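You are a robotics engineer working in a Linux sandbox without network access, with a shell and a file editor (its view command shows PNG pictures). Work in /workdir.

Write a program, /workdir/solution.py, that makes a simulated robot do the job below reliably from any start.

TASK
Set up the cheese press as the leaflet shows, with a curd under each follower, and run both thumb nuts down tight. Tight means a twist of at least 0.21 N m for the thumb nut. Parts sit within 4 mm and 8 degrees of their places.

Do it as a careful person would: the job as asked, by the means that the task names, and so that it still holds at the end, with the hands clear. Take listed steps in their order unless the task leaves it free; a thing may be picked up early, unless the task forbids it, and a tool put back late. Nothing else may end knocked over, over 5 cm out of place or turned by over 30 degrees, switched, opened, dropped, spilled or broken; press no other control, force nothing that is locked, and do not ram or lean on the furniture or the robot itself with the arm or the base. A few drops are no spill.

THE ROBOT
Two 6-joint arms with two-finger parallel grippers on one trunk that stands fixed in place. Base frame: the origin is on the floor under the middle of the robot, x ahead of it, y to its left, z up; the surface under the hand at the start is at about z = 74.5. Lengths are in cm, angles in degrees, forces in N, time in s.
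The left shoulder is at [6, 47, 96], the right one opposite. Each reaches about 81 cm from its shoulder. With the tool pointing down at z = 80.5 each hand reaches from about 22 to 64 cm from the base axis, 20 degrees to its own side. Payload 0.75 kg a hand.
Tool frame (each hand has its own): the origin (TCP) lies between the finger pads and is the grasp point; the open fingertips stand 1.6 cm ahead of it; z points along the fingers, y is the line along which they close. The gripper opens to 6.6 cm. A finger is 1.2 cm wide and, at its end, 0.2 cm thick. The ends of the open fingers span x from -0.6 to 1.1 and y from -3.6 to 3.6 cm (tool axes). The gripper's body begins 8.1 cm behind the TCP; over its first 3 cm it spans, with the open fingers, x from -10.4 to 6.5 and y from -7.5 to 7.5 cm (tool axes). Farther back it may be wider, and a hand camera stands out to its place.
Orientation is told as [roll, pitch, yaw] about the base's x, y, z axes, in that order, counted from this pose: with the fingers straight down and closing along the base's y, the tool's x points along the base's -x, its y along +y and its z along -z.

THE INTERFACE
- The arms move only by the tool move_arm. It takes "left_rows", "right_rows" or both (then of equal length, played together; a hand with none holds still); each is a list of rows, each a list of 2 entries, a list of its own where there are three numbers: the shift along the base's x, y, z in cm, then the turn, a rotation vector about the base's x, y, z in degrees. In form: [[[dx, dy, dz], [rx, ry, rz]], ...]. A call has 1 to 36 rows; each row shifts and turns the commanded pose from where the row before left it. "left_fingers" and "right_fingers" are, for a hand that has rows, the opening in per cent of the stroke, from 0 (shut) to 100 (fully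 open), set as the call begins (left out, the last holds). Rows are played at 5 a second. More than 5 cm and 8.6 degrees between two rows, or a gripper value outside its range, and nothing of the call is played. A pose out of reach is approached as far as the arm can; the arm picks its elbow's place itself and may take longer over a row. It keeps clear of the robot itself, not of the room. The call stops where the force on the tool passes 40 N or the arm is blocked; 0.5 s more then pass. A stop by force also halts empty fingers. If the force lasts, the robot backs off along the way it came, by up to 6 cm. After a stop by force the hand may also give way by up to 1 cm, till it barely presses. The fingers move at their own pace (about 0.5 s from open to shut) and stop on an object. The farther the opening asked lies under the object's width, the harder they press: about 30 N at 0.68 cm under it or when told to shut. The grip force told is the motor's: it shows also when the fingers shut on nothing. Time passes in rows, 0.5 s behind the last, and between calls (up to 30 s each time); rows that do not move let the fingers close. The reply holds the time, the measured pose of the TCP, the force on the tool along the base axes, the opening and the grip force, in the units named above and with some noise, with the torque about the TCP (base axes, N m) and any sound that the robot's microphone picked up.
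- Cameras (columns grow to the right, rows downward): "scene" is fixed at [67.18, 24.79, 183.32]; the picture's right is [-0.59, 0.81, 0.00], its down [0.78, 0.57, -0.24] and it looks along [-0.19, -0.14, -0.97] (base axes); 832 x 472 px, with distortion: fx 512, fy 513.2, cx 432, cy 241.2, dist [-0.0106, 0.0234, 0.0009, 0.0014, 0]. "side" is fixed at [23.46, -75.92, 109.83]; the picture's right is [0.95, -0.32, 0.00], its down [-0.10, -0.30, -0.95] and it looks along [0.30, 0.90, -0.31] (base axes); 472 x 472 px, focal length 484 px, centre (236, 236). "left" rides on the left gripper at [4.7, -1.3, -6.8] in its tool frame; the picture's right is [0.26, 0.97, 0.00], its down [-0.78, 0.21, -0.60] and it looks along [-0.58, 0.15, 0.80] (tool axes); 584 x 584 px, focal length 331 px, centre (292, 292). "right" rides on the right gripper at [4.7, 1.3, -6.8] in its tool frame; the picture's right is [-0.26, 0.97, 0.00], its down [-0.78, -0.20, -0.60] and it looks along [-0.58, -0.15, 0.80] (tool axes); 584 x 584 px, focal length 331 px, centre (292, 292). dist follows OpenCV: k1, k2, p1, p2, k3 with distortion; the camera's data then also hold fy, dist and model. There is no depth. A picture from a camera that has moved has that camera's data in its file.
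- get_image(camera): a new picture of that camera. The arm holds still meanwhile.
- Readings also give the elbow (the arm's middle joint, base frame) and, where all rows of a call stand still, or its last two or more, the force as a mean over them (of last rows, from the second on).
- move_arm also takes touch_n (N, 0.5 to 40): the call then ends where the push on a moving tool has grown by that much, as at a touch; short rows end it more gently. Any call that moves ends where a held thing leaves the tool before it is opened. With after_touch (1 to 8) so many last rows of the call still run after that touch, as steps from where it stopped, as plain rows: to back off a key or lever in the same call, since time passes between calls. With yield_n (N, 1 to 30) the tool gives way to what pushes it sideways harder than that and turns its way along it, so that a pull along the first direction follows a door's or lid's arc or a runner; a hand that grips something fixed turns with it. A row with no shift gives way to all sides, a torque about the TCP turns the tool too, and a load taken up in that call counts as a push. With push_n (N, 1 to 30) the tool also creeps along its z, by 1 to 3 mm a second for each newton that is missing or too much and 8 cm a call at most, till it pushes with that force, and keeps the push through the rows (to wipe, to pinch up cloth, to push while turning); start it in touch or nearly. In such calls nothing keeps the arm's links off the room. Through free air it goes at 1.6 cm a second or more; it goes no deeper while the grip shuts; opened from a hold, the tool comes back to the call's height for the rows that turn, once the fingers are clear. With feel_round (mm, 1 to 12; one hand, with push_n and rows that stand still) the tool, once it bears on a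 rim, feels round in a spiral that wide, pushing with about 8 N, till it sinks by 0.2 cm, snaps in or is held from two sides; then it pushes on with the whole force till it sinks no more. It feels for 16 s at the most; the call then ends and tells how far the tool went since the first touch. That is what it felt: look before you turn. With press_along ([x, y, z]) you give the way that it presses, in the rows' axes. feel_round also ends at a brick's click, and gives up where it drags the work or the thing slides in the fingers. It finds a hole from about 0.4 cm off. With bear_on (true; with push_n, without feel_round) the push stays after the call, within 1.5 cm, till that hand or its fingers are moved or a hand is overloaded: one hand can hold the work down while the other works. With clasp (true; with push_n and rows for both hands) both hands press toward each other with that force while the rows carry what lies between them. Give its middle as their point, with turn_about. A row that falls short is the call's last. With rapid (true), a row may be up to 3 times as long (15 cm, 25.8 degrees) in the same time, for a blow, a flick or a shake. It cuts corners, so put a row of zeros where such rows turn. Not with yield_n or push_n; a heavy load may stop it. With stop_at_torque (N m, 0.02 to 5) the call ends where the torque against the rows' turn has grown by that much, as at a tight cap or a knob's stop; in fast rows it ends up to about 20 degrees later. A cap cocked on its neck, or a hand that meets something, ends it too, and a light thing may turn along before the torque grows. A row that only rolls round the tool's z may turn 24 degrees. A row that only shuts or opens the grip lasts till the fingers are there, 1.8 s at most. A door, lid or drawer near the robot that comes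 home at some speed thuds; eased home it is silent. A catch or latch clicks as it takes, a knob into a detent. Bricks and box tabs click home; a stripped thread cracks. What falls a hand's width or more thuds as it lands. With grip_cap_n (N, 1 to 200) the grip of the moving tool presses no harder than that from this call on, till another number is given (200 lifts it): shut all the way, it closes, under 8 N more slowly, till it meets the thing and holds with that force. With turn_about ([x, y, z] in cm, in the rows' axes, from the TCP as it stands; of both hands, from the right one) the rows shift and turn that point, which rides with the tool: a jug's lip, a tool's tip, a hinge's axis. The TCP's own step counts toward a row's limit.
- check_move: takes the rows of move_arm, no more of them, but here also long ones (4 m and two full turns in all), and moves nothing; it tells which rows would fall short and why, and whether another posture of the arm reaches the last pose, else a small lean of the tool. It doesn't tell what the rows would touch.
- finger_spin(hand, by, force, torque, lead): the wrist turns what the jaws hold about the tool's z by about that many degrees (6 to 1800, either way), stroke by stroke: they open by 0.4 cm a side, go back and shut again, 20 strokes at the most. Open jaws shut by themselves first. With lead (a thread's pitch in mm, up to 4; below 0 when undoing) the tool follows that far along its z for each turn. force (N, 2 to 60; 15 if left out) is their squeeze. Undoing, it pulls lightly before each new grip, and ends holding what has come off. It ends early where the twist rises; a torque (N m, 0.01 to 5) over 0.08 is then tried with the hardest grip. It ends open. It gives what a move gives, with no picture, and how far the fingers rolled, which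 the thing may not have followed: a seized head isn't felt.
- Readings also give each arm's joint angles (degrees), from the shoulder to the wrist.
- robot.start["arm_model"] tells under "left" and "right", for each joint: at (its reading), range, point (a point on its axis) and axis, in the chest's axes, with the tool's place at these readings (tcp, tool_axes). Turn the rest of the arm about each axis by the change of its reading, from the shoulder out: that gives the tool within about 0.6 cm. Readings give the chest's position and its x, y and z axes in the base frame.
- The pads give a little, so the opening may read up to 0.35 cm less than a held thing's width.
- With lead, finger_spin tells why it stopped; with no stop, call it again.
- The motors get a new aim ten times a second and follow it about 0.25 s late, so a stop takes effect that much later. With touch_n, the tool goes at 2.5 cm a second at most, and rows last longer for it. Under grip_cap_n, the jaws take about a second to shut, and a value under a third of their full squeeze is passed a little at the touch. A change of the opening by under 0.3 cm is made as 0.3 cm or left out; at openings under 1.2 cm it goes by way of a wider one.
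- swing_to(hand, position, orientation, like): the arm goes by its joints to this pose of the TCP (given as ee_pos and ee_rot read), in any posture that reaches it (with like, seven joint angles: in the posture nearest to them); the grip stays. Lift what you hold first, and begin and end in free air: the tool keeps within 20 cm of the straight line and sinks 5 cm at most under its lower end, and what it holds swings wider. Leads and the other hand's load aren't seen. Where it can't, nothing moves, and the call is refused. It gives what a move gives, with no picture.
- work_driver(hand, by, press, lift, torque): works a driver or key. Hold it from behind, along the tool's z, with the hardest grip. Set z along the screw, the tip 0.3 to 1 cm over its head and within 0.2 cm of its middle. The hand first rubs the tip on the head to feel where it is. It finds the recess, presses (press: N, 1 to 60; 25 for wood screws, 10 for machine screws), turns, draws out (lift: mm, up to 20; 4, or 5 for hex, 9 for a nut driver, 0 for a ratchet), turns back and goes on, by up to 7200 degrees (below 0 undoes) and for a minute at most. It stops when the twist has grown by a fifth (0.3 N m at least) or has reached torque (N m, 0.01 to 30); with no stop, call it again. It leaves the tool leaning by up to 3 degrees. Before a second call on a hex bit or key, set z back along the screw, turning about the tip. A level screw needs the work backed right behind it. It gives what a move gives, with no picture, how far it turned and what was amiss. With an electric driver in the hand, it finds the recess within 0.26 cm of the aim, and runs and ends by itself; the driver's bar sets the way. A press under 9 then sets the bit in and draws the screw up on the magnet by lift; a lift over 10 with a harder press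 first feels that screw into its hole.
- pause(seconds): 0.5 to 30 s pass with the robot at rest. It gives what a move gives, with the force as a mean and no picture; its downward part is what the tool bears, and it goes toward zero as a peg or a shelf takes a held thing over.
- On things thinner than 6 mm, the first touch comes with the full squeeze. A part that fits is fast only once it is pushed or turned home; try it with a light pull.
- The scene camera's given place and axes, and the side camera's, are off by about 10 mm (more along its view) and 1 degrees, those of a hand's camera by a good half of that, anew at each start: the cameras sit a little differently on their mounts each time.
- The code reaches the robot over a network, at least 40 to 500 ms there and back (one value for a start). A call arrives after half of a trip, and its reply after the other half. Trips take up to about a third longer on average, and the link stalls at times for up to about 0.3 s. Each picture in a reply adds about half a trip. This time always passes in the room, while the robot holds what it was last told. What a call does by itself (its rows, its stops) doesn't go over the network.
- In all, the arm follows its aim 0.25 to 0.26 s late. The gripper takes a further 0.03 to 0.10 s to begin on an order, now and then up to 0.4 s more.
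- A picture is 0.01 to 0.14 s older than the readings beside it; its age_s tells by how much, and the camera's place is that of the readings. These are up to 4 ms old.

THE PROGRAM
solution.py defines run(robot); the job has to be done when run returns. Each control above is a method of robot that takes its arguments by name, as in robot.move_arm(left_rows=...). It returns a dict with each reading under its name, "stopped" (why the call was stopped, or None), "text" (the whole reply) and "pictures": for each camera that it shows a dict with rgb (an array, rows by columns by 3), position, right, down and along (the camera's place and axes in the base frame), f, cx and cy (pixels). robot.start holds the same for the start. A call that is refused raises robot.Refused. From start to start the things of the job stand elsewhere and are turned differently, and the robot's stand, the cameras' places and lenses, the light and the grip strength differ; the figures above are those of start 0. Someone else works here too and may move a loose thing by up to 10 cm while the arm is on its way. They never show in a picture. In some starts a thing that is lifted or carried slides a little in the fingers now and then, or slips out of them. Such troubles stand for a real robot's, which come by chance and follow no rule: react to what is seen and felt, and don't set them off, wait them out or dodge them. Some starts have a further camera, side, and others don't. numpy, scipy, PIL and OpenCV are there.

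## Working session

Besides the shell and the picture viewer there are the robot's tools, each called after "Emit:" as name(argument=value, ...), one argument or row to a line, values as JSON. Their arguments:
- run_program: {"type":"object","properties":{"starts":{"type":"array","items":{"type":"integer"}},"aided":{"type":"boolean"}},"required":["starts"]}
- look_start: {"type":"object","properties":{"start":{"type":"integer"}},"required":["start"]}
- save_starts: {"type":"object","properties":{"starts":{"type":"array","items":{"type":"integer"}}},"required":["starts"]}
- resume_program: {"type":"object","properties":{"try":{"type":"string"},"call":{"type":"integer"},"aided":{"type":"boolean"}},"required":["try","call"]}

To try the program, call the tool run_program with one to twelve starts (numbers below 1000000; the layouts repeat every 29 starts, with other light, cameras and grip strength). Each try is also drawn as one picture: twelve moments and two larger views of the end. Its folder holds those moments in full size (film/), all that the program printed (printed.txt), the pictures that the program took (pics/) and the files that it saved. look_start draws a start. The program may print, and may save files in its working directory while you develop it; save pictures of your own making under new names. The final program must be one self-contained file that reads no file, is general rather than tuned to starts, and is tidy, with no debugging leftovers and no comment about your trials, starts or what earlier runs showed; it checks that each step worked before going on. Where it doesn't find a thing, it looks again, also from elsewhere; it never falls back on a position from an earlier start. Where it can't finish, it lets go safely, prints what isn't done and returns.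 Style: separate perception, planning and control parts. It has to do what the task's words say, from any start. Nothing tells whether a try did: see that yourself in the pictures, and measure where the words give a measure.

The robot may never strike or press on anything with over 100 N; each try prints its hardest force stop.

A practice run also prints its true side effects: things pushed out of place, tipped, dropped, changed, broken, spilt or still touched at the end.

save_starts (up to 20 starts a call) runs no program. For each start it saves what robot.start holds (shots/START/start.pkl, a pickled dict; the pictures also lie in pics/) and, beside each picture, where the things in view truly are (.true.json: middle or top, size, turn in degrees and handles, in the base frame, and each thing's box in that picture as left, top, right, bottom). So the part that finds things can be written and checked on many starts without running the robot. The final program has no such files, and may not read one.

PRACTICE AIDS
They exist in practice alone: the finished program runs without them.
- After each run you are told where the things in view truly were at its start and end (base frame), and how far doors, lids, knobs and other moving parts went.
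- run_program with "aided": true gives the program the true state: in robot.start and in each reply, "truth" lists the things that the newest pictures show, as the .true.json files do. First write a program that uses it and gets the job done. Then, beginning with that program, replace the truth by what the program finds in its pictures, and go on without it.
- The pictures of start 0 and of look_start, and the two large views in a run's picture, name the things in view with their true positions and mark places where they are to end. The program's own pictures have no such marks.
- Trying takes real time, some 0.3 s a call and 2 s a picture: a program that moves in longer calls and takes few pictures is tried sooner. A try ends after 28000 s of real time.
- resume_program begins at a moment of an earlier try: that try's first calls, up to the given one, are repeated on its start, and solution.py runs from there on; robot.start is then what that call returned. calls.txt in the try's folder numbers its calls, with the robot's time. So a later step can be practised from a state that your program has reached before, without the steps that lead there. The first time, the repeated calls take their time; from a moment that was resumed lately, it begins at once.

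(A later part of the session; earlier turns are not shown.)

```bash
cd /workdir && cat src/20_calibration.py src/25_fit.py
```

```text
# ======================================================================================
# PERCEPTION
# ======================================================================================

def told_camera(picture):
    """The pose of a picture's camera as the robot tells it."""
    axes = np.array([picture["right"], picture["down"], picture["along"]], float).T
    return Pose(picture["position"], Rotation.from_matrix(axes).as_matrix())


class View:
    """A hand camera's picture. The camera's axes are x right, y down, z along."""

    def __init__(self, picture, eye, opening):
        self.rgb = np.asarray(picture["rgb"])
        self.f = vec(picture["f"], picture.get("fy", picture["f"]))
        self.centre = vec(picture["cx"], picture["cy"]) - 0.5
        self.size = vec(self.rgb.shape[1], self.rgb.shape[0])
        self.lens = np.c_[np.diag([*self.f, 0])[:, :2], [*self.centre, 1]]
        if np.any(picture.get("dist", 0)):
            self.rgb = cv2.undistort(self.rgb, self.lens, np.asarray(picture["dist"], float))
        self.eye, self.opening = eye, opening
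        self.joints = eye.kinematics.joints(told_camera(picture) @ eye.told_mount.inverse())
        self.locate()

    def locate(self):
        """Works out where the tool and the camera truly were."""
        self.tool = self.eye.tool(self.joints)
        self.camera = self.tool @ self.eye.mount
        return self.camera

    def project(self, points):
        """Pixels of points; those behind the camera land far outside the picture."""
        local = self.camera.local(points)
        return local[..., :2] / np.maximum(local[..., 2:], 1e-3) * self.f + self.centre

    def inside(self, pixels, margin=0.0):
        return np.all((pixels >= margin) & (pixels <= self.size - 1 - margin), axis=-1)

    def behind_fingers(self, points):
        return Hand.hides(self.tool.local(self.camera.p), self.tool.local(points), self.opening)

    def shows(self, points):
        return self.inside(self.project(points), 4) & ~self.behind_fingers(points)

    def flatten(self, image, corner, cell, size):
        """An image of this view laid on the level plane through corner; rows are y, columns x."""
        to_pixels = self.lens @ self.camera.R.T @ np.c_[cell * X, cell * Y, corner - self.camera.p]
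        flat = cv2.warpPerspective(image, to_pixels, size, flags=cv2.INTER_LINEAR | cv2.WARP_INVERSE_MAP)
        flat[to_pixels[2, 0] * np.arange(size[0]) + to_pixels[2, 1] * np.arange(size[1])[:, None] < -to_pixels[2, 2]] = 0
        return flat


class HandEye:
    """How one arm's true joints, camera mount and stand differ from what its motors tell."""

    SPREAD = vec(2, 1, 1, 5, 3, 3, 0.6, 0.6, 0.8, 0.6, 0.6, 0.6, 0.1, 0.1, 0.1)

    def __init__(self, kinematics, told_mount):
        self.kinematics, self.told_mount = kinematics, told_mount
        self.errors = np.zeros(len(self.SPREAD))
        self.stand = Pose()

    def joint_error(self, q):
        """Offsets of the joints, and the sag of three of them under the arm's weight."""
        upper = np.sin(np.radians(q[1] + Kinematics.UPPER_BEND))
        fore, hand = np.sin(np.radians(q[1] + q[2])), np.sin(np.radians(q[1] + q[2] + q[4]))
        sag = self.errors[12:] * vec(upper + 0.5 * fore, fore + 0.3 * hand, hand)
        return self.errors[:6] + vec(0, sag[0], sag[1], 0, sag[2], 0)

    def tool(self, told_joints):
        return self.stand @ self.kinematics.pose(told_joints + self.joint_error(told_joints))

    def told_joints(self, tool):
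        """The joint readings at which the tool truly has this pose."""
        q = self.kinematics.joints(self.stand.inverse() @ tool)
        return q - self.joint_error(q - self.errors[:6])

    @property
    def mount(self):
        """The camera's true pose in the tool frame."""
        return Pose(self.told_mount.p + self.errors[6:9], rotation(self.errors[9:12]) @ self.told_mount.R)


def table_features(view, scale=10, extent=42):
    """Texture points of a view laid flat on the table: rays (camera axes) and descriptors."""
    corner = vec(*(view.camera.p + 0.4 * extent * view.camera.axis)[:2] - extent, TABLE_Z)
    flat = view.flatten(view.rgb, corner, 1 / scale, (2 * extent * scale,) * 2)
    lit = cv2.erode((cv2.blur(flat.max(2), (7, 7)) > 45).astype(np.uint8), np.ones((13, 13)))
    sift, grey = cv2.SIFT_create(2000, contrastThreshold=0.01), cv2.cvtColor(flat, cv2.COLOR_RGB2GRAY)
    keys = list({key.pt: key for key in sift.detect(grey, lit) if key.size < 14}.values())
    for key in keys:
        key.angle = 0
    keys, found = sift.compute(grey, keys)
    if not keys:
        return np.zeros((0, 3)), np.zeros((0, 128), np.float32)
    places = corner + np.c_[(np.array([key.pt for key in keys]) - 0.25) / scale, np.zeros(len(keys))]
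    return unit(view.camera.local(places)), unit(np.sqrt(found))


def match_pair(a, b, cameras, doubt):
    """Indices of the texture points that two views share, if the cameras are off by doubt at most."""
    (rays_a, looks_a), (rays_b, looks_b) = a, b
    world = [rays @ camera.R.T for rays, camera in zip((rays_a, rays_b), cameras)]
    places = [camera.p + w * (TABLE_Z + 0.5 - camera.p[2]) / w[:, 2:] for w, camera in zip(world, cameras)]
    i, j = np.nonzero(cdist(*places) < doubt + 2)
    apart = np.abs(unit(np.cross(world[0][i], world[1][j])) @ (cameras[0].p - cameras[1].p))
    i, j = i[apart < doubt], j[apart < doubt]
    if len(i) < 30:
        return i[:0], j[:0]
    likeness = np.zeros((len(rays_a), len(rays_b)), np.float32)
    likeness[i, j] = (looks_a @ looks_b.T)[i, j]
    rows, best = np.arange(len(rays_a)), likeness.argmax(1)
    top, mutual = likeness[rows, best], likeness.argmax(0)[best] == rows
    likeness[rows, best] = 0
    i = np.flatnonzero(mutual & (top > 0.9) & (1 - top < 0.62 * (1 - likeness.max(1))))
    j = best[i]
    if len(i) >= 10:
        flat = [rays[:, :2] / rays[:, 2:] for rays in (rays_a[i], rays_b[j])]
        agree = cv2.findEssentialMat(*flat, np.eye(3), cv2.RANSAC, 0.999, 0.003)[1]
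        if agree is not None and agree.sum() >= max(10, 0.4 * len(i)):
            return i[agree[:, 0] > 0], j[agree[:, 0] > 0]
    return i[:0], j[:0]


def match_views(features, cameras, doubts):
    """Tracks of texture points over the views: for each ray its view, its track, its direction."""
    first = np.cumsum([0] + [len(rays) for rays, _ in features])
    links = [np.zeros((2, 0), int)]
    for a, b in itertools.combinations(range(len(features)), 2):
        if doubts[a, b] > 0:
            links.append(np.array(match_pair(features[a], features[b], (cameras[a], cameras[b]), doubts[a, b])) + first[[a, b], None])
    links = np.hstack(links)
    track_of = connected_components(coo_matrix((np.ones(links.shape[1]), links), (first[-1],) * 2), directed=False)[1]
    view_of = np.repeat(np.arange(len(features)), np.diff(first))
    seen = np.bincount(track_of)
    seen_apart = np.bincount(np.unique(np.c_[track_of, view_of], axis=0)[:, 0])
    keep = (seen[track_of] >= 2) & (seen == seen_apart)[track_of]
    return view_of[keep], np.unique(track_of[keep], return_inverse=True)[1], np.vstack([rays for rays, _ in features])[keep]


def triangulate(origins, rays, track_of):
    """The point nearest to each track's rays, and how well the rays' spread fixes it."""
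    across = np.eye(3) - rays[:, :, None] * rays[:, None, :]
    A, b = np.zeros((track_of.max() + 1, 3, 3)), np.zeros((track_of.max() + 1, 3))
    np.add.at(A, track_of, across)
    np.add.at(b, track_of, np.einsum("nij,nj->ni", across, origins))
    return np.linalg.solve(A + 1e-9 * np.eye(3), b[..., None])[..., 0], A


def levelling(points):
    """The small motion that lays the table's texture points at the table's height."""
    points = points[np.abs(points[:, 2] - TABLE_Z) < 2]
    lifts, best = np.arange(-1, 1, 0.02), (-np.inf, Pose())
    for roll, pitch in itertools.product(np.arange(-0.6, 0.61, 0.05), repeat=2):
        tilt = Pose().turned([roll, pitch, 0], vec(45, 0, TABLE_Z))
        height = tilt(points)[:, 2] + lifts[:, None] - TABLE_Z
        on_table, on_boards = (np.exp(-((height - z) / 0.13) ** 2).sum(1) for z in (0, BOARD.shape.height))
        score = on_table + 0.7 * on_boards - (height < -0.3).sum(1) - 20 * (roll ** 2 + pitch ** 2)
        if score.max() > best[0]:
            best = score.max(), tilt.shifted(Z * lifts[score.argmax()])
    return best[1]


def adjust(eyes, views, tracks, first_scale):
    """Sets the eyes' errors so that the rays of each track meet.

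    Returns each ray's miss in pixels and the points that are well fixed.
    """
    view_of, track_of, rays = tracks
    spread = np.tile(HandEye.SPREAD, len(eyes))

    def misses(errors):
        for eye, own in zip(eyes, errors.reshape(len(eyes), -1)):
            eye.errors = own.copy()
        cameras = [view.locate() for view in views]
        origins = np.array([c.p for c in cameras])[view_of]
        world = np.einsum("nij,nj->ni", np.array([c.R for c in cameras])[view_of], rays)
        points, firmness = triangulate(origins, world, track_of)
        return (unit(points[track_of] - origins) - world) * views[0].f[0], points, firmness

    def residuals(errors, trust):
        return np.r_[(misses(errors)[0] * trust[track_of, None]).ravel(), 1.5 * errors / spread]

    errors = np.concatenate([eye.errors for eye in eyes])
    for scale in np.r_[np.geomspace(first_scale, 0.6, 8), 0.6]:
        miss, points, firmness = misses(errors)
        worst = np.zeros(len(points))
        np.maximum.at(worst, track_of, norm(miss))
        trust = (np.linalg.eigvalsh(firmness)[:, 0] > 0.02) / (1 + (worst / scale) ** 2)
        now = residuals(errors, trust)
        slopes = np.array([(residuals(errors + 0.01 * e, trust) - now) / 0.01 for e in np.eye(len(errors))])
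        errors = errors - np.linalg.solve(slopes @ slopes.T, slopes @ now)
    miss, points, _ = misses(errors)
    return norm(miss), points[trust > 0.2]


def calibrate(views):
    """Finds the errors of the views' HandEyes: the rays to each texture point meet, the table is level.

    Returns how many sound points the cameras share, or 0 if the rays do not meet.
    """
    eyes = list(dict.fromkeys(view.eye for view in views))
    owner = np.array([eyes.index(view.eye) for view in views])
    same, features = owner[:, None] == owner, [table_features(view) for view in views]
    for within, across, scale in ((7, 0, 15), (0.3, 6, 25), (0.25, 0.25, 2)):
        tracks = match_views(features, [view.camera for view in views], np.where(same, within, across))
        if len(tracks[0]) < 200:
            return 0
        miss, points = adjust(eyes, views, tracks, scale)
    stand = levelling(points) @ eyes[0].stand
    for eye in eyes:
        eye.stand = stand
    for view in views:
        view.locate()
    sound = [set(tracks[1][(owner[tracks[0]] == k) & (miss < 1)]) for k in range(len(eyes))]
    return len(set.intersection(*sound)) if np.median(miss) < 0.8 else 0


class Thing:
    """A part of some kind at a pose."""

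    def __init__(self, kind, pose):
        self.kind, self.shape, self.pose = kind, kind.shape, pose

    @property
    def middle(self):
        return self.pose(self.shape.middle)

    def distance(self, points):
        return self.shape.distance(self.pose.local(points))

    def hides(self, eye, points):
        """Which points lie behind this thing for the eye."""
        rays = unit(eye - points)
        passing = np.einsum("ni,ni->n", self.middle - points, rays)
        near = np.flatnonzero(norm(points + np.maximum(passing, 0)[:, None] * rays - self.middle) < self.shape.radius)
        hidden = np.zeros(len(points), bool)
        if len(near):
            first = np.maximum(passing[near] - self.shape.radius, 0.12)
            last = np.minimum(passing[near] + self.shape.radius, norm(eye - points[near]))
            steps = first[:, None] + np.maximum(last - first, 0)[:, None] * np.linspace(0, 1, 28) ** 1.5
            hidden[near] = self.distance(points[near, None] + steps[..., None] * rays[near, None]).min(1) < -0.025
        return hidden


def visible_edges(view, thing, others):
    """The thing's edge points and tangents, in its own frame, that the view shows."""
    points, tangents = thing.shape.edges(thing.pose.local(view.camera.p))
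    world = thing.pose(points)
    keep = np.flatnonzero(view.shows(world))
    for blocker in [thing, *others]:
        keep = keep[~blocker.hides(view.camera.p, world[keep])]
    return points[keep], tangents[keep]


def find_edges(view, pixels, tangents, reach):
    """For each pixel, how far along its normal the likeliest edge lies, and how clear it is (0 to 1)."""
    normals = tangents[:, ::-1] * [1, -1]
    offsets = np.arange(-int(2 * reach) - 2, int(2 * reach) + 3)
    line = pixels[:, None] + offsets[:, None] * normals[:, None]
    places = np.concatenate([line + along * tangents[:, None] for along in (-1.3, 0, 1.3)]).astype(np.float32)
    colours = cv2.remap(view.rgb, places, None, cv2.INTER_LINEAR, borderMode=cv2.BORDER_REPLICATE)
    colours = colours.reshape(3, len(pixels), -1, 3).mean(0, dtype=np.float32)
    slope = norm(colours[:, 2:] - colours[:, :-2])
    before, here, after = slope[:, :-2], slope[:, 1:-1], slope[:, 2:]
    places = offsets[2:-2] + 0.5 * (after - before) / np.maximum(2 * here - before - after, 1e-3)
    clear = np.where((here >= before) & (here >= after), here ** 2 / (here ** 2 + 35.0 ** 2), 0)
    best = np.argmax(clear * np.exp(-0.5 * (np.clip(places, -50, 50) / reach) ** 2), axis=1)
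    rows = np.arange(len(pixels))
    return np.where(clear[rows, best] > 0, places[rows, best], 0), clear[rows, best], normals


COMPASS = np.array([rotation(Z * yaw) @ X for yaw in range(0, 180, 30)])


def fit(kind, pose, views, others=(), doubt=0.8, level=False):
    """Moves a part until its edges lie on those of the pictures.

    doubt is how far off it may be at first. Returns the pose and its support: the share
    of its edges that the pictures bear out, for the direction of edges where that is least.
    """
    shape, start = kind.shape, pose
    reaches = np.geomspace(doubt, 0.03, 4 + int(2.2 * np.log2(doubt / 0.03)))
    for step, reach in enumerate(reaches):
        if step % 4 == 0:
            seen = [(view, *visible_edges(view, Thing(kind, pose), others)) for view in views]
            seen = [entry for entry in seen if len(entry[1]) > 3]
        if not seen:
            return pose, 0.0
        middle, slopes, misses, weights, agree = pose(shape.middle), [], [], [], []
        for view, points, tangents in seen:
            world = pose(points)
            pixels, *nudged = view.project(world + 0.01 * np.r_[[0 * X], np.eye(3)][:, None])
            gradient = (np.stack(nudged, -1) - pixels[..., None]) / 0.01
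            width = np.clip(reach * view.f[0] / norm(middle - view.camera.p), 1.0, 14)
            miss, clear, normals = find_edges(view, pixels, unit(np.einsum("nij,nj->ni", gradient, tangents @ pose.R.T)), width)
            push = np.einsum("ni,nij->nj", normals, gradient)
            slopes.append(np.c_[push, np.radians(np.cross(world - middle, push))] / width)
            misses.append(miss / width)
            weights.append(clear)
            agree.append(clear * np.exp(-0.5 * (miss / 1.2) ** 2))
        slopes, misses, weights = np.vstack(slopes), np.concatenate(misses), np.concatenate(weights)
        gone = np.r_[middle - start(shape.middle), rotation_vector(pose.R @ start.R.T)]
        stiffness = 2 / np.r_[[doubt + 0.2] * 3, [np.degrees((doubt + 0.2) / shape.radius)] * 3] ** 2
        stiffness[3:5] *= 1e6 if level else 1
        change = np.zeros(6)
        for _ in range(3):
            trust = weights / (1 + ((misses - slopes @ change) / 0.7) ** 2) ** 2
            change = np.linalg.solve((slopes.T * trust) @ slopes + np.diag(stiffness), slopes.T @ (trust * misses) - stiffness * gone)
        pose = pose.turned(change[3:], middle).shifted(change[:3])
    ways = (unit(slopes[:, :3]) @ COMPASS.T) ** 4
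    return pose, (np.concatenate(agree) @ ways / (ways.sum(0) + 0.02 * len(ways) + 2)).min()
```

```bash
cd /workdir && cat src/30_search.py
```

```text
def tone(rgb):
    """Colours as red over green, green over blue and brightness, all as logarithms."""
    return np.log(rgb.astype(np.float32) + 8) @ np.float32([[1, 0, 1 / 3], [-1, 1, 1 / 3], [0, -1, 1 / 3]])


def trust_map(view):
    """For each pixel, how well it shows the table: 0 behind the fingers and far away."""
    pixels = np.stack(np.meshgrid(*[(np.arange(73) + 0.5) * side / 73 for side in view.size]), -1).reshape(-1, 2)
    rays = unit(np.c_[(pixels - view.centre) / view.f, np.ones(len(pixels))]) @ view.camera.R.T
    trust = np.clip(2.5 * (-rays[:, 2] - 0.4), 0, 1) * ~view.behind_fingers(view.camera.p + 30 * rays)
    trust = cv2.erode(np.float32(trust).reshape(73, 73), np.ones((3, 3)))
    return cv2.resize(trust, view.rgb.shape[1::-1])


class Relief:
    """The edges and tones of many views, gathered in layers of cells over the table.

    Only what truly lies in a cell looks alike from all sides, so only that adds up there.
    """

    CELL, LAYER, LAYERS = 0.25, 0.5, 17
    CORNER, SIZE = vec(16, -68, TABLE_Z), (264, 544)

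    def __init__(self, views):
        sums = np.zeros((self.LAYERS, *self.SIZE[::-1], 6), np.float32)
        for view in views:
            image = np.dstack([cv2.GaussianBlur(view.rgb.astype(np.float32), (0, 0), 1.1), trust_map(view)])
            for k, layer in enumerate(sums):
                flat = view.flatten(image, self.CORNER + Z * k * self.LAYER, self.CELL, self.SIZE)
                trust = cv2.erode(flat[..., 3], np.ones((3, 3)))
                left, top, width, height = cv2.boundingRect(np.uint8(trust > 0))
                if width > 2 and height > 2:
                    window = np.s_[top:top + height, left:left + width]
                    layer[window] += self.evidence(flat[window][..., :3]) * trust[window][..., None]
        self.seen = sums[2, ..., 5].copy()
        self.tones = sums[..., 2:5] / (sums[..., 5:] + 1e-6)
        self.edges = np.array([[cv2.GaussianBlur(layer[..., i] / (layer[..., 5] + 0.7), (0, 0), 0.7) for i in (0, 1)] for layer in sums])

    @staticmethod
    def evidence(rgb):
        """For each cell: its edge as cosine and sine of twice its direction, its tone, and 1."""
        seamless = cv2.morphologyEx(rgb, cv2.MORPH_CLOSE, np.ones((3, 3)))
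        dx, dy = (cv2.Sobel(seamless, -1, *order, scale=0.25) for order in ((1, 0), (0, 1)))
        xx, yy, xy = (np.einsum("...c,...c->...", a, b) for a, b in ((dx, dx), (dy, dy), (dx, dy)))
        strength = xx + yy + 25.0 ** 2
        return np.dstack([(yy - xx) / strength, -2 * xy / strength, tone(rgb), np.ones_like(xx)])

    def table(self):
        """The outline of the table's top, as far as its tone is seen."""
        tones, seen = cv2.blur(self.tones[0], (7, 7)), self.seen > 0.7
        usual = np.median(tones[seen & (tones[..., 0] > np.median(tones[seen][:, 0]))], axis=0)
        alike = cv2.morphologyEx(np.uint8(seen & (norm((tones - usual) / (0.17, 0.22, 0.6)) < 1)), cv2.MORPH_OPEN, np.ones((9, 9)))
        _, patch_of, sizes, _ = cv2.connectedComponentsWithStats(alike)
        large = sizes[:, cv2.CC_STAT_AREA] > 0.25 * sizes[1:, cv2.CC_STAT_AREA].max()
        return ConvexHull(np.argwhere(large[patch_of] & (alike > 0))[:, ::-1] * self.CELL + self.CORNER[:2])

    def outline_scores(self, kind, pose):
        """For each cell, how well the edges agree with a part at pose, shifted there.

        Edges along it and across it must both agree, so that the table's seams cannot pass for a part.
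        """
        eye = Z * (TABLE_Z + 200)
        points, tangents = kind.shape.edges(pose.local(eye))
        points, tangents = pose(points), tangents @ pose.R.T
        keep = np.flatnonzero(~Thing(kind, pose).hides(eye, points) & (points[:, 2] < TABLE_Z + self.LAYER * (self.LAYERS - 1)))
        cells = np.rint((points - Z * TABLE_Z) / (self.CELL, self.CELL, self.LAYER)).astype(int)
        lengthwise = np.abs(tangents[keep] @ pose.R[:, 0]) > 0.7
        (width, height), scores = self.SIZE, np.zeros((2, *self.SIZE[::-1]), np.float32)
        for score, group in zip(scores, (keep[lengthwise], keep[~lengthwise])):
            group = group[::len(group) // 45 + 1]
            for (i, j, k), (x, y, _) in zip(cells[group], tangents[group].tolist()):
                edges = self.edges[max(k, 0), :, max(j, 0):height + min(j, 0), max(i, 0):width + min(i, 0)]
                score[max(-j, 0):height + min(-j, 0), max(-i, 0):width + min(-i, 0)] += (x * x - y * y) * edges[0] + 2 * x * y * edges[1]
            score /= len(group) + 1
        return 0.75 * scores.min(0) + 0.25 * scores.max(0)

    def darkness(self, kind, pose, layer):
        """For each cell, how much darker than its surroundings a part at pose would be there."""
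        cells = np.int32(np.rint(pose(kind.shape.skin)[:, :2] / self.CELL))
        half = np.abs(cells).max() + 7
        inside = cv2.fillConvexPoly(np.zeros((2 * half + 1,) * 2, np.float32), cv2.convexHull(cells + half), 1)
        round_it = cv2.dilate(inside, np.ones((13, 13))) - cv2.dilate(inside, np.ones((3, 3)))
        return cv2.filter2D(self.tones[layer, ..., 2], -1, round_it / round_it.sum() - inside / inside.sum())

    def proposals(self, kind, known):
        """Poses for a part of this kind at different places, away from the known things, the likeliest first."""
        taken = np.zeros(self.SIZE[::-1], np.uint8)
        for thing in known:
            if thing.kind is not BOARD or kind is BOARD:
                cells = (thing.pose(thing.shape.skin) - self.CORNER)[:, :2] / self.CELL
                cv2.fillConvexPoly(taken, cv2.convexHull(np.int32(cells)), 1)
        barred = cv2.dilate(taken, np.ones((7, 7))) + 0.15 * np.maximum(2 - self.seen, 0)
        best, which = np.full(taken.shape, -9, np.float32), np.zeros(taken.shape, int)
        poses, penalties = kind.resting_poses(), {}
        for k, pose in enumerate(poses):
            layer = int((pose(kind.core)[2] - TABLE_Z) / self.LAYER + 0.5)
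            if layer not in penalties:
                misses = norm((cv2.blur(self.tones[layer], (5, 5)) - np.float32(kind.tone)) / np.float32(kind.spread))
                penalties[layer] = 0.02 * np.minimum(misses, 5) ** 2 + barred
            scores = self.outline_scores(kind, pose) - penalties[layer] - 0.03 * (pose.tilt > 10)
            if kind in (BAR, SPRING, NUT):
                scores += 0.6 * np.minimum(self.darkness(kind, pose, layer), 0.5)
            which[scores > best] = k
            best = np.maximum(best, scores)
        while True:
            _, score, _, cell = cv2.minMaxLoc(best)
            if score < -0.1:
                return
            yield poses[which[cell[::-1]]].shifted(self.CORNER * (1, 1, 0) + self.CELL * vec(*cell, 0))
            cv2.circle(best, cell, 8, -9, -1)


GLIMPSED, SEEN, SURE = 0.2, 0.3, 0.45


def best_views(views, thing, count=6):
    """The views that show most of a thing from nearest."""
    points = thing.pose(thing.shape.skin[::len(thing.shape.skin) // 25 + 1])
    worth = [view.shows(points).mean() / norm(view.camera.p - thing.middle) for view in views]
    return [views[i] for i in np.argsort(worth)[::-1][:count] if worth[i] > 0.3 * max(worth)]


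def polish(kind, pose, views, others, doubt=0.6, patience=10, level=False):
    """Fits a part from a pose and from many round it, since edges that lie close can mislead a fit."""
    pose, support = fit(kind, pose, views, others, doubt, level)
    x, y, z = extent = np.ptp(kind.shape.skin, axis=0)
    turn, shift = np.minimum(16, 100 / vec(max(y, z), max(x, z), max(x, y))), np.where(extent >= extent.max(), 0.7, 0.35)
    dice, idle = np.random.default_rng(len(views)), 0
    while idle < (patience if support > 0.62 else 2.5 * patience):
        change = dice.normal(0, [*shift, *turn]) * (dice.random(6) < 0.55) * 1.2
        change = Pose(change[:3]).turned(change[3:] * (not level, not level, 1), kind.shape.middle)
        trial = fit(kind, pose @ change, views, others, 0.5, level)
        idle = 0 if trial[1] > support + 0.02 else idle + 1
        pose, support = max((pose, support), trial, key=lambda entry: entry[1])
    return pose, support


def straighten(kind, pose, support, views, others, axis):
    """Gives a fitted part the axis that is expected of it, unless the views clearly tell of another."""
    middle = kind.shape.middle
    if angle_between(pose.axis, axis) < 15:
        R = swing(pose.axis, axis) @ pose.R
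        straight = polish(kind, Pose(pose(middle) - R @ middle, R), views, others, 0.4, patience=2, level=True)
        if straight[1] > support - 0.07:
            return straight
    return pose, support


def plausible(thing, known):
    """Whether a thing rests on the table or on another without cutting into any."""
    skin = thing.pose(thing.shape.skin)
    gaps = [skin[:, 2].min() - TABLE_Z]
    gaps += [min(other.distance(skin).min(), thing.distance(other.pose(other.shape.skin)).min()) for other in known]
    return -0.45 < min(gaps) < (1.2 if thing.kind is BAR else 0.7)


def other_ways(kind, pose):
    """Other poses in which a part may lie at the same place."""
    middle = pose(kind.shape.middle)
    if kind.period < OBLONG:
        return [Pose(middle - R @ kind.shape.middle, R) for R in kind.attitudes()]
    leans = np.minimum(22, 140 / np.ptp(kind.shape.skin, axis=0)[[1, 0, 2]])
    poses = [level_pose(pose.p, pose.yaw) @ Pose().turned(leans * (a, b, 0), kind.shape.middle)
             for a in (-1, 0, 1) for b in (-1, 0, 1)]
    return [pose.shifted(Z * (TABLE_Z + lift - pose(kind.shape.skin)[:, 2].min())) for pose in poses for lift in (0, 0.9)]


def identify(kind, pose, views, known):
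    """The thing of this kind that fits the views best near a pose, however it is turned there."""
    thing, loose = Thing(kind, pose), kind not in (BASE, BOARD, LEAFLET)
    views = best_views(views, thing)
    fits = [fit(kind, pose, views, known, 0.7)]
    if loose and fits[0][1] < SURE:
        fits += [fit(kind, way, views, known, 0.7) for way in other_ways(kind, pose)]
    pose, support = max(fits, key=lambda entry: entry[1])
    thing.pose, thing.support = polish(kind, pose, views, known, patience=8 if loose and support > 0.2 else 2)
    if loose and thing.support > SEEN:
        pose, thing.support = straighten(kind, kind.squared(thing.pose), thing.support, views, known, Z)
        thing.pose = kind.squared(pose)
    return thing if thing.support > SEEN and len(views) > 1 and plausible(thing, known) else None


def search(kind, count, views, relief, known):
    """Up to count things of a kind that the views show apart from the known ones."""
    found = []
    for pose in itertools.islice(relief.proposals(kind, known), count + 7):
        sure = [thing for thing in found if thing.support > SURE]
        if len(sure) >= count:
            break
        if all(thing.distance(pose(kind.shape.middle)) > 1 for thing in sure):
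            found += filter(None, [identify(kind, pose, views, known)])
        found.sort(key=lambda thing: -thing.support)
        found = [a for k, a in enumerate(found) if all(norm(a.middle - b.middle) > a.shape.radius for b in found[:k])]
    return found[:count]


def fittings(boards, bar):
    """What is fixed on the boards: the rests on the one by the bar, pins on the other."""
    boards = sorted(boards, key=lambda board: norm(board.middle - bar.middle))
    return [Thing(kind, BOARD.nearest(board.pose, level_pose(0 * Z, -90))) for kind, board in zip((RESTS, PINS), boards)]


def refit(thing, views, others, doubt=0.6):
    """Measures a known thing anew and tells whether the views bear it out."""
    kind, before = thing.kind, thing.pose
    pose, thing.support = polish(kind, before, views, others, doubt, patience=3)
    if kind is not BASE:
        kept = fit(kind, before, views, others, doubt, level=True)
        found = straighten(kind, kind.nearest(pose, before), thing.support, views, others, before.axis)
        pose, thing.support = kept if kept[1] > max(found[1] - 0.03, thing.support - 0.07) else found
    if thing.support > GLIMPSED:
        thing.pose = kind.nearest(pose, before)
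    return thing.support > GLIMPSED
```

```bash
cd /workdir && cat src/40_planning.py src/45_base.py
```

```text
# ======================================================================================
# PLANNING: room, grasps, routes and places
# ======================================================================================

class Setback(Exception):
    """A step has not worked; it may work when it is tried again."""


class Scene:
    """The table and the things that stand on it."""

    def __init__(self, table, things):
        self.table, self.things = table, things

    def of(self, kind):
        return [thing for thing in self.things if thing.kind is kind]

    def without(self, *things):
        return Scene(self.table, [thing for thing in self.things if thing not in things])

    def inset(self, points):
        """How far points lie inside the table's edge."""
        return -(points[..., :2] @ self.table.equations[:, :2].T + self.table.equations[:, 2]).max(-1)

    def clearance(self, points, reach=3.0, floor=TABLE_Z):
        """How far points are from the table and from all things, up to reach."""
        flat = points.reshape(-1, 3)
        room, low, high = np.minimum(flat[:, 2] - floor, reach), flat.min(0), flat.max(0)
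        for thing in self.things:
            skin = thing.pose(thing.shape.skin)
            first, last = skin.min(0) - reach, skin.max(0) + reach
            if np.all(first < high) and np.all(last > low):
                near = np.flatnonzero(flat[:, 2] < last[2])
                near = near[np.all((flat[near] > first) & (flat[near] < last), axis=1)]
                room[near] = np.minimum(room[near], thing.distance(flat[near]))
        return room.reshape(points.shape[:-1])

    def crowding(self, tools, opening):
        """A cost for how near the hand comes to anything at these poses; infinite if too near."""
        points, needs = Hand.points(opening)
        share = (self.clearance(np.array([tool(points) for tool in tools])) / needs).min()
        return np.inf if share < 1 else 0.8 * max(0, 2.4 - share) ** 2


def strain(eye, tool):
    """A cost for how awkward a pose is for an arm; infinite out of reach."""
    q = eye.told_joints(tool)
    if not eye.kinematics.allows(q):
        return np.inf
    excess = vec(55 - q[2], abs(q[3]) - 40, 35 - q[4], q[4] - 105, abs(q[5]) - 110, 180 - tool.tilt)
    return float(np.sum((np.maximum(excess, 0) / (18, 70, 14, 12, 60, 28)) ** 2))


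def cheapest(options, surcharge):
    """Of options (cost, value), the best once each value's surcharge has been added."""
    best = np.inf, None
    for cost, value in sorted(options, key=lambda option: option[0]):
        if cost >= best[0]:
            break
        best = min(best, (cost + surcharge(value), value), key=lambda option: option[0])
    return best


class Grip:
    """How the fingers take a kind of part.

    They close along its y at point, where it is width thick, with their tips depth beyond it and
    play to spare. The tool may be pitched about that line and, less safely, be rolled about the
    part's x or take hold one of slides along it.
    """

    def __init__(self, point, depth, width, play, force, pitch, roll=0, step=15, headings=(0,), across=Hand.PAD_X, slides=(0,)):
        self.point, self.depth, self.width, self.force = vec(*point), depth, width, force
        self.opening, self.pad = min(width + play, Hand.OPEN), vec(across, 0, Hand.TIP - depth)
        choices = itertools.product(headings, range(-pitch, pitch + 1, step), range(-roll, roll + 1, 5), slides)
        self.grasps = sorted((Grasp(self, *four) for four in choices), key=lambda grasp: grasp.risk)


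class Grasp:
    """One attitude of the tool on a part. Its holds are (cost, the tool's pose in the part's frame)."""

    def __init__(self, grip, heading, pitch, roll, slide):
        R = rotation(X * roll) @ rotation(Z * heading) @ Hand.DOWN @ rotation(Y * pitch)
        self.risk = (roll / 12) ** 2 + (slide / 3) ** 2
        self.hold = Pose(grip.point + X * slide - R @ grip.pad, R)
        overlap = grip.depth + min(0, 0.5 - grip.width / 2 * np.sin(np.radians(abs(roll))))
        self.holds = [(12 * (min(grip.depth, 0.6) - min(overlap - back, 0.6)) ** 2 + abs(back), self.hold.backed(back))
                      for back in np.arange(-0.6, 0.5, 0.15) if 0.05 < overlap - back < grip.depth + 0.01]


GRIPS = {
    BASE: Grip((ROD_X, 0, 10.8), 0.9, 2.0, 1.8, 30, 75, headings=range(0, 360, 15)),
    PAN: Grip((0, 4.36, 0.95), 0.45, 0.2, 1.7, 30, 60, 30, 10, headings=(0, 180)),
    MOLD: Grip((0, 2.95, 5.1), 0.8, 0.3, 1.8, 20, 45, headings=(0, 180)),
    CURD: Grip((0, 0, 3.1), 0.6, 5.3, 1.3, 4, 60, step=10),
    FOLLOWER: Grip((0, 0, 3.2), 1.2, 2.6, 1.6, 30, 60),
    BAR: Grip((0, 0, 0.8), 0.55, 3.38, 1.2, 30, 50, 45, 10, slides=(0, -2, 2, -4, 4, -6, 6, -7.5, 7.5, -9, 9)),
    SPRING: Grip((0, 0, 1.7), 0.6, 1.9, 1.3, 20, 60),
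    NUT: Grip((0, 0, 1.1), 0.7, 3.0, 1.4, 30, 60, headings=(7.5, 22.5, 37.5), across=0),
}
LOOK_BACK, HOVER, RELEASE = 7.0, 3.0, 0.8


class Seat:
    """Where a part belongs: at an offset from the part in another seat, its host, or from the origin.

    The part meets the first edge entry above that place and is let go drop above it. The tool
    may lean by lean at most.
    """

    def __init__(self, kind, host, offset, entry, drop=0.0, lean=90):
        self.kind, self.host, self.offset, self.entry, self.drop, self.lean = kind, host, offset, entry, drop, lean
        self.part = None

    @property
    def pose(self):
        """The part's level pose there, right under the mouth through which it goes in."""
        place = self.offset if self.host is None else self.host.part.pose @ self.offset
        return level_pose(place(Z * self.entry) - Z * self.entry, place.yaw)

    def release(self, hold):
        """How high above its place the part is let go, so that the fingers stay off a bare top."""
        lowest = hold(Hand.points(GRIPS[self.kind].width + RELEASE)[0])[:, 2].min()
        return self.drop if self.host else max(0, 0.2 - lowest)


def leaflet_seats(base):
    """The seats of the press in the leaflet's order, the base's own first."""
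    def pair(kind, host, x, z, entry, **options):
        return [Seat(kind, host, Pose((end * x, 0, z)), entry, **options) for end in ENDS]

    stand = Seat(BASE, None, base.pose, 0)
    stand.part = base
    pan = Seat(PAN, stand, Pose(Z * DECK), 0.92)
    molds = pair(MOLD, stand, RING_X, DECK + PAN_FLOOR, 0.55)
    curd_top = MOLD_FLOOR + CURD.shape.height
    curds = [Seat(CURD, mold, Pose(Z * MOLD_FLOOR), MOLD.shape.height - MOLD_FLOOR, drop=3.4) for mold in molds]
    followers = [Seat(FOLLOWER, mold, Pose(Z * curd_top), MOLD.shape.height - curd_top) for mold in molds]
    knob_top = DECK + PAN_FLOOR + curd_top + FOLLOWER.shape.height
    bar, bar_top = Seat(BAR, stand, Pose(Z * knob_top), ROD_TOP - knob_top), knob_top + BAR.shape.height
    springs = pair(SPRING, stand, ROD_X, bar_top, ROD_TOP - bar_top)
    return [stand, pan, *molds, *curds, *followers, bar, *springs, *pair(NUT, stand, ROD_X, ROD_TOP - 0.2, 0.2, lean=6)]


class Take:
    """A way for the arm with this eye to take a thing: hold is the tool's pose in the frame thing.pose @ turn."""

    def __init__(self, cost, eye, thing, turn, hold, risk):
        self.cost, self.eye, self.thing, self.turn, self.hold, self.risk = cost, eye, thing, turn, hold, risk

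    @property
    def tool(self):
        return self.thing.pose @ self.turn @ self.hold


def find_takes(scene, eyes, thing, spread=8):
    """For each grasp the best way to take a thing, as far as it costs at most spread more than the best of all."""
    def surcharge(take):
        way = [take.tool.backed(back) for back in (0, 0.7, 1.5, 3, 5, LOOK_BACK)]
        lifted = way[0].shifted(2 * Z)
        if np.isinf(strain(take.eye, way[0]) + strain(take.eye, way[-1]) + strain(take.eye, lifted)):
            return np.inf
        return scene.without(thing).crowding(way + [lifted], grip.opening) + scene.crowding(way[-1:], Hand.OPEN)

    grip, turns, takes, limit = GRIPS[thing.kind], thing.kind.symmetries(), [], np.inf
    for grasp, eye in itertools.product(grip.grasps, [eye for eye in eyes if norm(thing.middle - eye.kinematics.shoulder) < 88]):
        if grasp.risk < limit:
            costs = [grasp.risk + strain(eye, thing.pose @ turn @ grasp.hold) for turn in turns]
            cost, take = cheapest([(a + b, Take(0, eye, thing, turn, hold, grasp.risk))
                                   for a, turn in zip(costs, turns) for b, hold in grasp.holds if a + b < limit], surcharge)
            if take:
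                take.cost, limit = cost, min(limit, cost + spread)
                takes.append(take)
    return [take for take in takes if take.cost < limit]


class Carry:
    """A plan: a take, a seat, and the symmetry turn in which the part goes into it."""

    def __init__(self, cost, take=None, seat=None, turn=None):
        self.cost, self.take, self.seat, self.turn = cost, take, seat, turn


def plan_direct(scene, takes, seat):
    """The easiest carry that brings a thing straight into a seat."""
    def surcharge(option):
        take, turn = option
        way = [(seat.pose @ turn @ take.hold).shifted(Z * up) for up in np.linspace(seat.release(take.hold), seat.entry + HOVER, 6)]
        away = [way[0].backed(back) for back in (2, 4, LOOK_BACK)]
        if np.isinf(strain(take.eye, way[0]) + strain(take.eye, way[-1]) + strain(take.eye, away[-1])):
            return np.inf
        return scene.without(take.thing).crowding(way + away, GRIPS[seat.kind].width + RELEASE)

    at_entry, turns = seat.pose.shifted(Z * seat.entry), seat.kind.symmetries(flips=False)
    cost, option = cheapest([(take.cost + (2 * take.risk if seat.host else 0) + 1.5 * strain(take.eye, at_entry @ turn @ take.hold), (take, turn))
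                             for take in takes if 180 - take.hold.tilt <= seat.lean for turn in turns], surcharge)
    return Carry(cost, option[0], seat, option[1]) if option else Carry(cost)


def free_spots(scene, thing):
    """Level poses on the table or on a board where a thing would stand clear of all others."""
    places = np.array([(x, y, TABLE_Z) for x in range(24, 64, 2) for y in range(-50, 51, 2)], float)
    for board in scene.of(BOARD):
        places[board.distance(places + 0.5 * Z) < 0, 2] += BOARD.shape.height
    foot = thing.shape.skin[::len(thing.shape.skin) // 60 + 1] * (1, 1, 0)
    loose, boards = scene.without(thing, *scene.of(BOARD)), Scene(scene.table, scene.of(BOARD))
    for yaw in range(0, OBLONG, 30) if thing.kind.period == OBLONG else (0,):
        feet = places[:, None] + level_pose(0 * Z, yaw)(foot)
        wider = places[:, None] + level_pose(0 * Z, yaw)(foot + unit(foot) * 1.2)
        even = np.ptp(np.sign(boards.clearance(wider * (1, 1, 0) + Z * (TABLE_Z + 0.5))), axis=1) == 0
        room = np.minimum(loose.clearance(feet + 1.2 * Z, 6, -np.inf).min(1), scene.inset(feet).min(1))
        for place, gap in zip(places[even & (room > 2.5)], room[even & (room > 2.5)]):
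            yield level_pose(place, yaw), gap


def plan_relay(scene, eyes, takes, seat):
    """A carry to a free spot from which the thing can better be brought into its seat."""
    def distance(eye, place):
        return norm((place - eye.kinematics.shoulder)[:2])

    takes = sorted(takes, key=lambda take: take.cost)[:20]
    first, thing, options = takes[0].eye, takes[0].thing, []
    second = min(eyes, key=lambda eye: distance(eye, seat.pose.p) - 8 * (eye is first))
    for pose, gap in free_spots(scene, thing):
        near, far = distance(first, pose.p), distance(second, pose.p)
        across = abs(np.sin(np.radians(pose.yaw - azimuth(pose.p - first.kinematics.shoulder)))) * (thing.kind.period == OBLONG)
        cost = (max(0, near - 54) / 7) ** 2 + (max(0, far - 50) / (4 if seat.lean > 20 else 2.5)) ** 2 + (max(0, 42 - min(near, far)) / 6) ** 2
        options.append((cost + 0.3 * (6 - gap) + 0.5 * across + 0.02 * norm(pose.p - thing.middle), pose))
    best, tried = Carry(np.inf), []
    for _, pose in sorted(options, key=lambda option: option[0]):
        if len(tried) >= (4 if best.take else 15):
            break
        if all(norm(pose.p - other.p) > 5 or abs(wrap(pose.yaw - other.yaw)) > 40 for other in tried):
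            tried.append(pose)
            carry = plan_direct(scene, takes, Seat(seat.kind, None, pose, 0.5))
            if carry.cost < best.cost:
                there = Thing(thing.kind, pose)
                later = Scene(scene.table, scene.without(thing).things + [there])
                carry.cost += plan_direct(later, find_takes(later, eyes, there, 3), seat).cost
                best = min(best, carry, key=lambda plan: plan.cost)
    return best


def plan_carry(scene, eyes, choices, seat):
    """The next carry that brings a thing into a seat, or nearer to it. choices: for each thing its takes."""
    best = plan_direct(scene, [take for takes in choices for take in takes], seat)
    for takes in filter(None, choices):
        if best.cost > min(take.cost for take in takes) + 7:
            relay = plan_relay(scene, eyes, takes, seat)
            relay.cost += 5
            best = min(best, relay, key=lambda plan: plan.cost)
    if best.take is None:
        raise Setback(f"no arm can bring a {seat.kind.name} to its place")
    return best


def span(a, b):
    """How far the hand's farthest parts go between two tool poses, roughly."""
    return max(norm(a.p - b.p), norm(rotation_vector(a.R @ b.R.T)) / 2.2)


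def plan_route(scene, eye, start, goal, opening, load=()):
    """Joint readings from start to goal between which the hand and its load pass everything.

    The room that is asked for grows with the distance from both ends, and so does the height.
    """
    points, needs = Hand.points(opening)
    points, needs = np.vstack([points, np.reshape(load, (-1, 3))]), np.r_[needs, np.full(len(load), 0.1)]

    def measure(tools):
        world = np.array([tool(points) for tool in tools])
        return (scene.clearance(world) - needs).min(1), world[..., 2].min(1) - TABLE_Z

    def detours(q):
        tool = eye.tool(q)
        inward = unit((eye.kinematics.shoulder - tool.p) * (1, 1, 0))
        for up, back in ((4, 0), (8, 0), (13, 0), (18, 0), (23, 0), (2, 7), (7, 9), (15, 13)):
            joints = (eye.told_joints(tool.shifted(up * Z + (back + more) * inward)) for more in range(0, 14, 2))
            yield from itertools.islice(filter(eye.kinematics.allows, joints), 1)

    ends = [eye.tool(start), eye.tool(goal)]
    end_room, end_height = measure(ends)
    stations = [start, goal, *detours(start), *detours(goal)]
    tools = [eye.tool(q) for q in stations]

    @functools.cache
    def shortfall(a, b):
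        count = int(span(tools[a], tools[b]) / 1.2) + 2
        way = [eye.tool(q) for q in np.linspace(stations[a], stations[b], count)]
        room, height = measure(way)
        gone = np.array([[tool.p - end.p for end in ends] for tool in way])
        return max((np.minimum((end_room - 0.2 + 0.15 * norm(gone)).min(1), 1.3) - room).max(),
                   0.3 * (np.minimum((end_height - 1.5 + 0.6 * norm(gone[..., :2])).min(1), 8) - height).max())

    ways = [(0, *vias, 1) for count in (0, 1, 2) for vias in itertools.permutations(range(2, len(stations)), count)]
    options = [(sum(span(tools[a], tools[b]) + 3 for a, b in zip(way, way[1:])), way) for way in ways]
    _, way = cheapest(options, lambda way: 150 * max(0, *map(shortfall, way, way[1:])))
    if max(map(shortfall, way, way[1:])) > 0.8:
        raise Setback("there is no free way for the arm")
    return [stations[i] for i in way]


STATIONS = ((32, 20, 98, 0, 0, 0), (27, 0, 98, 0, -52, 0), (36, 0, 98, 0, 137, 0), (40, 16, 98, 5, -50, 0), (50, 18, 99, 10, -85, 0),
            (50, 22, 99, 28, 50, 10), (57, 27, 98, 10, -10, -15), (59, 40, 98, 8, 60, 0), (55, 54, 99, 3, 90, 10),
            (44, 54, 98, 0, 20, 18), (34, 44, 102, -8, 10, -15), (42, 36, 108, 15, 55, 0), (47, 34, 98, -12, -25, 0))


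def survey_poses(kinematics, lap):
    """Tool poses from which an arm's camera sees its half of the table; each lap has others.

    The right arm is half a lap ahead of the left, so that the two stay apart.
    """
    side, dice = np.sign(kinematics.shoulder[1]), np.random.default_rng(lap)
    stations = np.array(STATIONS, float) + (lap > 0) * dice.uniform((-3, -3, 0, 0, -25, -6), (1, 3, 2, 8, 15, 6), (len(STATIONS), 6))
    stations = np.roll(stations * (1, side, 1, 1, side, side), 0 if side > 0 else -7, axis=0)
    return [kinematics.facing(station[:3], *station[3:]) for station in stations]


def rest_pose(kinematics):
    """Where a hand waits, out of the other's way."""
    return kinematics.facing(vec(33, kinematics.shoulder[1], 101))


def base_awkwardness(eyes, poses):
    """For poses of the base, how badly the arms reach its rods and the places of its molds."""
    places = np.array([pose(np.outer((-ROD_X, ROD_X, -RING_X, RING_X, 0), X)) for pose in poses])
    reach = np.array([norm((places - eye.kinematics.shoulder)[..., :2]) for eye in eyes])
    nuts = reach[..., :2].min(0)
    cost = ((np.maximum(nuts - 49, 0) / 3) ** 2).sum(1) + 100 * (nuts.max(1) > 55.5)
    cost += ((np.maximum(reach[..., 2:] - 52, 0) / 5) ** 2).sum((0, 2))
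    return cost + ((np.maximum(reach[..., :2] - 60, 0) / 8) ** 2).sum((0, 2))


def base_goals(scene, eyes, base):
    """Poses on the bare table at which the press can be worked on, the best first."""
    poses = [level_pose((x, y, base.pose.p[2]), base.pose.yaw + turn)
             for x in np.arange(27, 47, 1.0) for y in np.arange(-14, 15, 1.0) for turn in range(-90, 91, 10)]
    cost = base_awkwardness(eyes, poses)
    cost += [0.01 * abs(wrap(pose.yaw - base.pose.yaw)) + 0.02 * norm(pose.p - base.pose.p) for pose in poses]
    order = np.argsort(cost)[:4000]
    rim = BASE.shape.solids[0].rim(0.1, 0.6, 1.0)[0]
    rims = np.array([poses[i](rim) for i in order])
    rest = scene.without(base)
    room = rest.clearance(rims, 5, -np.inf).min(1)
    parts = rest.without(*scene.of(BOARD)).clearance(rims + Z, 5, -np.inf).min(1)
    covers = [any(np.all(np.abs(poses[i].local(thing.middle))[:2] < (12, 7)) for thing in rest.things) for i in order]
    inset = scene.inset(rims).min(1)
    cost = cost[order] + 0.3 * (5 - parts) ** 2 + np.maximum(2.5 - np.minimum(room, inset), 0) ** 2
    cost[(room < 1.2) | (inset < 1.0) | covers] = np.inf
    return [poses[order[i]] for i in np.argsort(cost) if cost[i] < 100]


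def base_way(start, goal, lift, count):
    """Poses of the base from start to goal, lift above them; it turns mostly on the second half."""
    shares = np.linspace(0, 1, count)
    shares = shares ** 2 * (3 - 2 * shares)
    return [Pose(start.toward(goal, share).p + Z * lift, start.toward(goal, share ** 1.5).R) for share in shares]


def plan_base_move(scene, eyes, base):
    """A goal for the base, how high to lift it, and for each arm the tool's pose in the base's frame."""
    rest, grip, tried = scene.without(base), GRIPS[BASE], []
    for goal in base_goals(scene, eyes, base):
        if len(tried) >= 25:
            break
        if any(norm(goal.p - other.p) < 2.5 and abs(wrap(goal.yaw - other.yaw)) < 15 for other in tried):
            continue
        tried.append(goal)
        underside = box_points((-11.7, -6.5, 0), (11.7, 6.5, 0.1), 0.8)
        underside = np.vstack([underside, underside + 2.4 * Z])
        for lift in (2.5, 4, 5.5, 7, 8.5, 10):
            way = base_way(base.pose, goal, lift, 16)
            if rest.clearance(np.array([pose(underside) for pose in way])).min() > 1.4:
                break
        way = [base.pose, *way[::3], goal]
        plans = []
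        for turns in itertools.permutations(BASE.symmetries()):
            cost, tools = two_hands(scene, eyes, base, way, [[turn @ grasp.hold for grasp in grip.grasps] for turn in turns])
            plans.append((cost, tools))
        cost, tools = min(plans, key=lambda plan: plan[0])
        if cost < 16 + len(tried):
            return goal, lift, tools
    raise Setback("the base cannot be brought within reach")


def two_hands(scene, eyes, base, way, choices):
    """The cheapest pair of holds with which both arms can follow the base along a way."""
    def costs(eye, hold):
        for pose in (way[0], way[-1], *way[1:-1]):
            yield strain(eye, pose @ hold)
        for pose in (way[0], way[-1]):
            yield strain(eye, (pose @ hold).backed(LOOK_BACK))

    def worst(eye, hold):
        finite = list(itertools.takewhile(np.isfinite, costs(eye, hold)))
        return max(finite) if len(finite) == len(way) + 2 else np.inf

    def surcharge(pair):
        if min(Hand.SHAPE.distance(pair[0].local(pair[1].backed(back)(Hand.BODY))).min() for back in (-LOOK_BACK, 0, LOOK_BACK)) < 3:
            return np.inf
        ends = [(way[0] @ hold).backed(back) for hold in pair for back in (0, 2, 4, LOOK_BACK)]
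        along = [pose @ hold for pose in way for hold in pair]
        return scene.crowding(ends, GRIPS[BASE].opening) + scene.without(base).crowding(along, GRIPS[BASE].opening)

    options = [sorted(((worst(eye, hold), hold) for hold in holds), key=lambda option: option[0])[:15] for eye, holds in zip(eyes, choices)]
    return cheapest([(a[0] + b[0], (a[1], b[1])) for a, b in itertools.product(*options)], surcharge)
```

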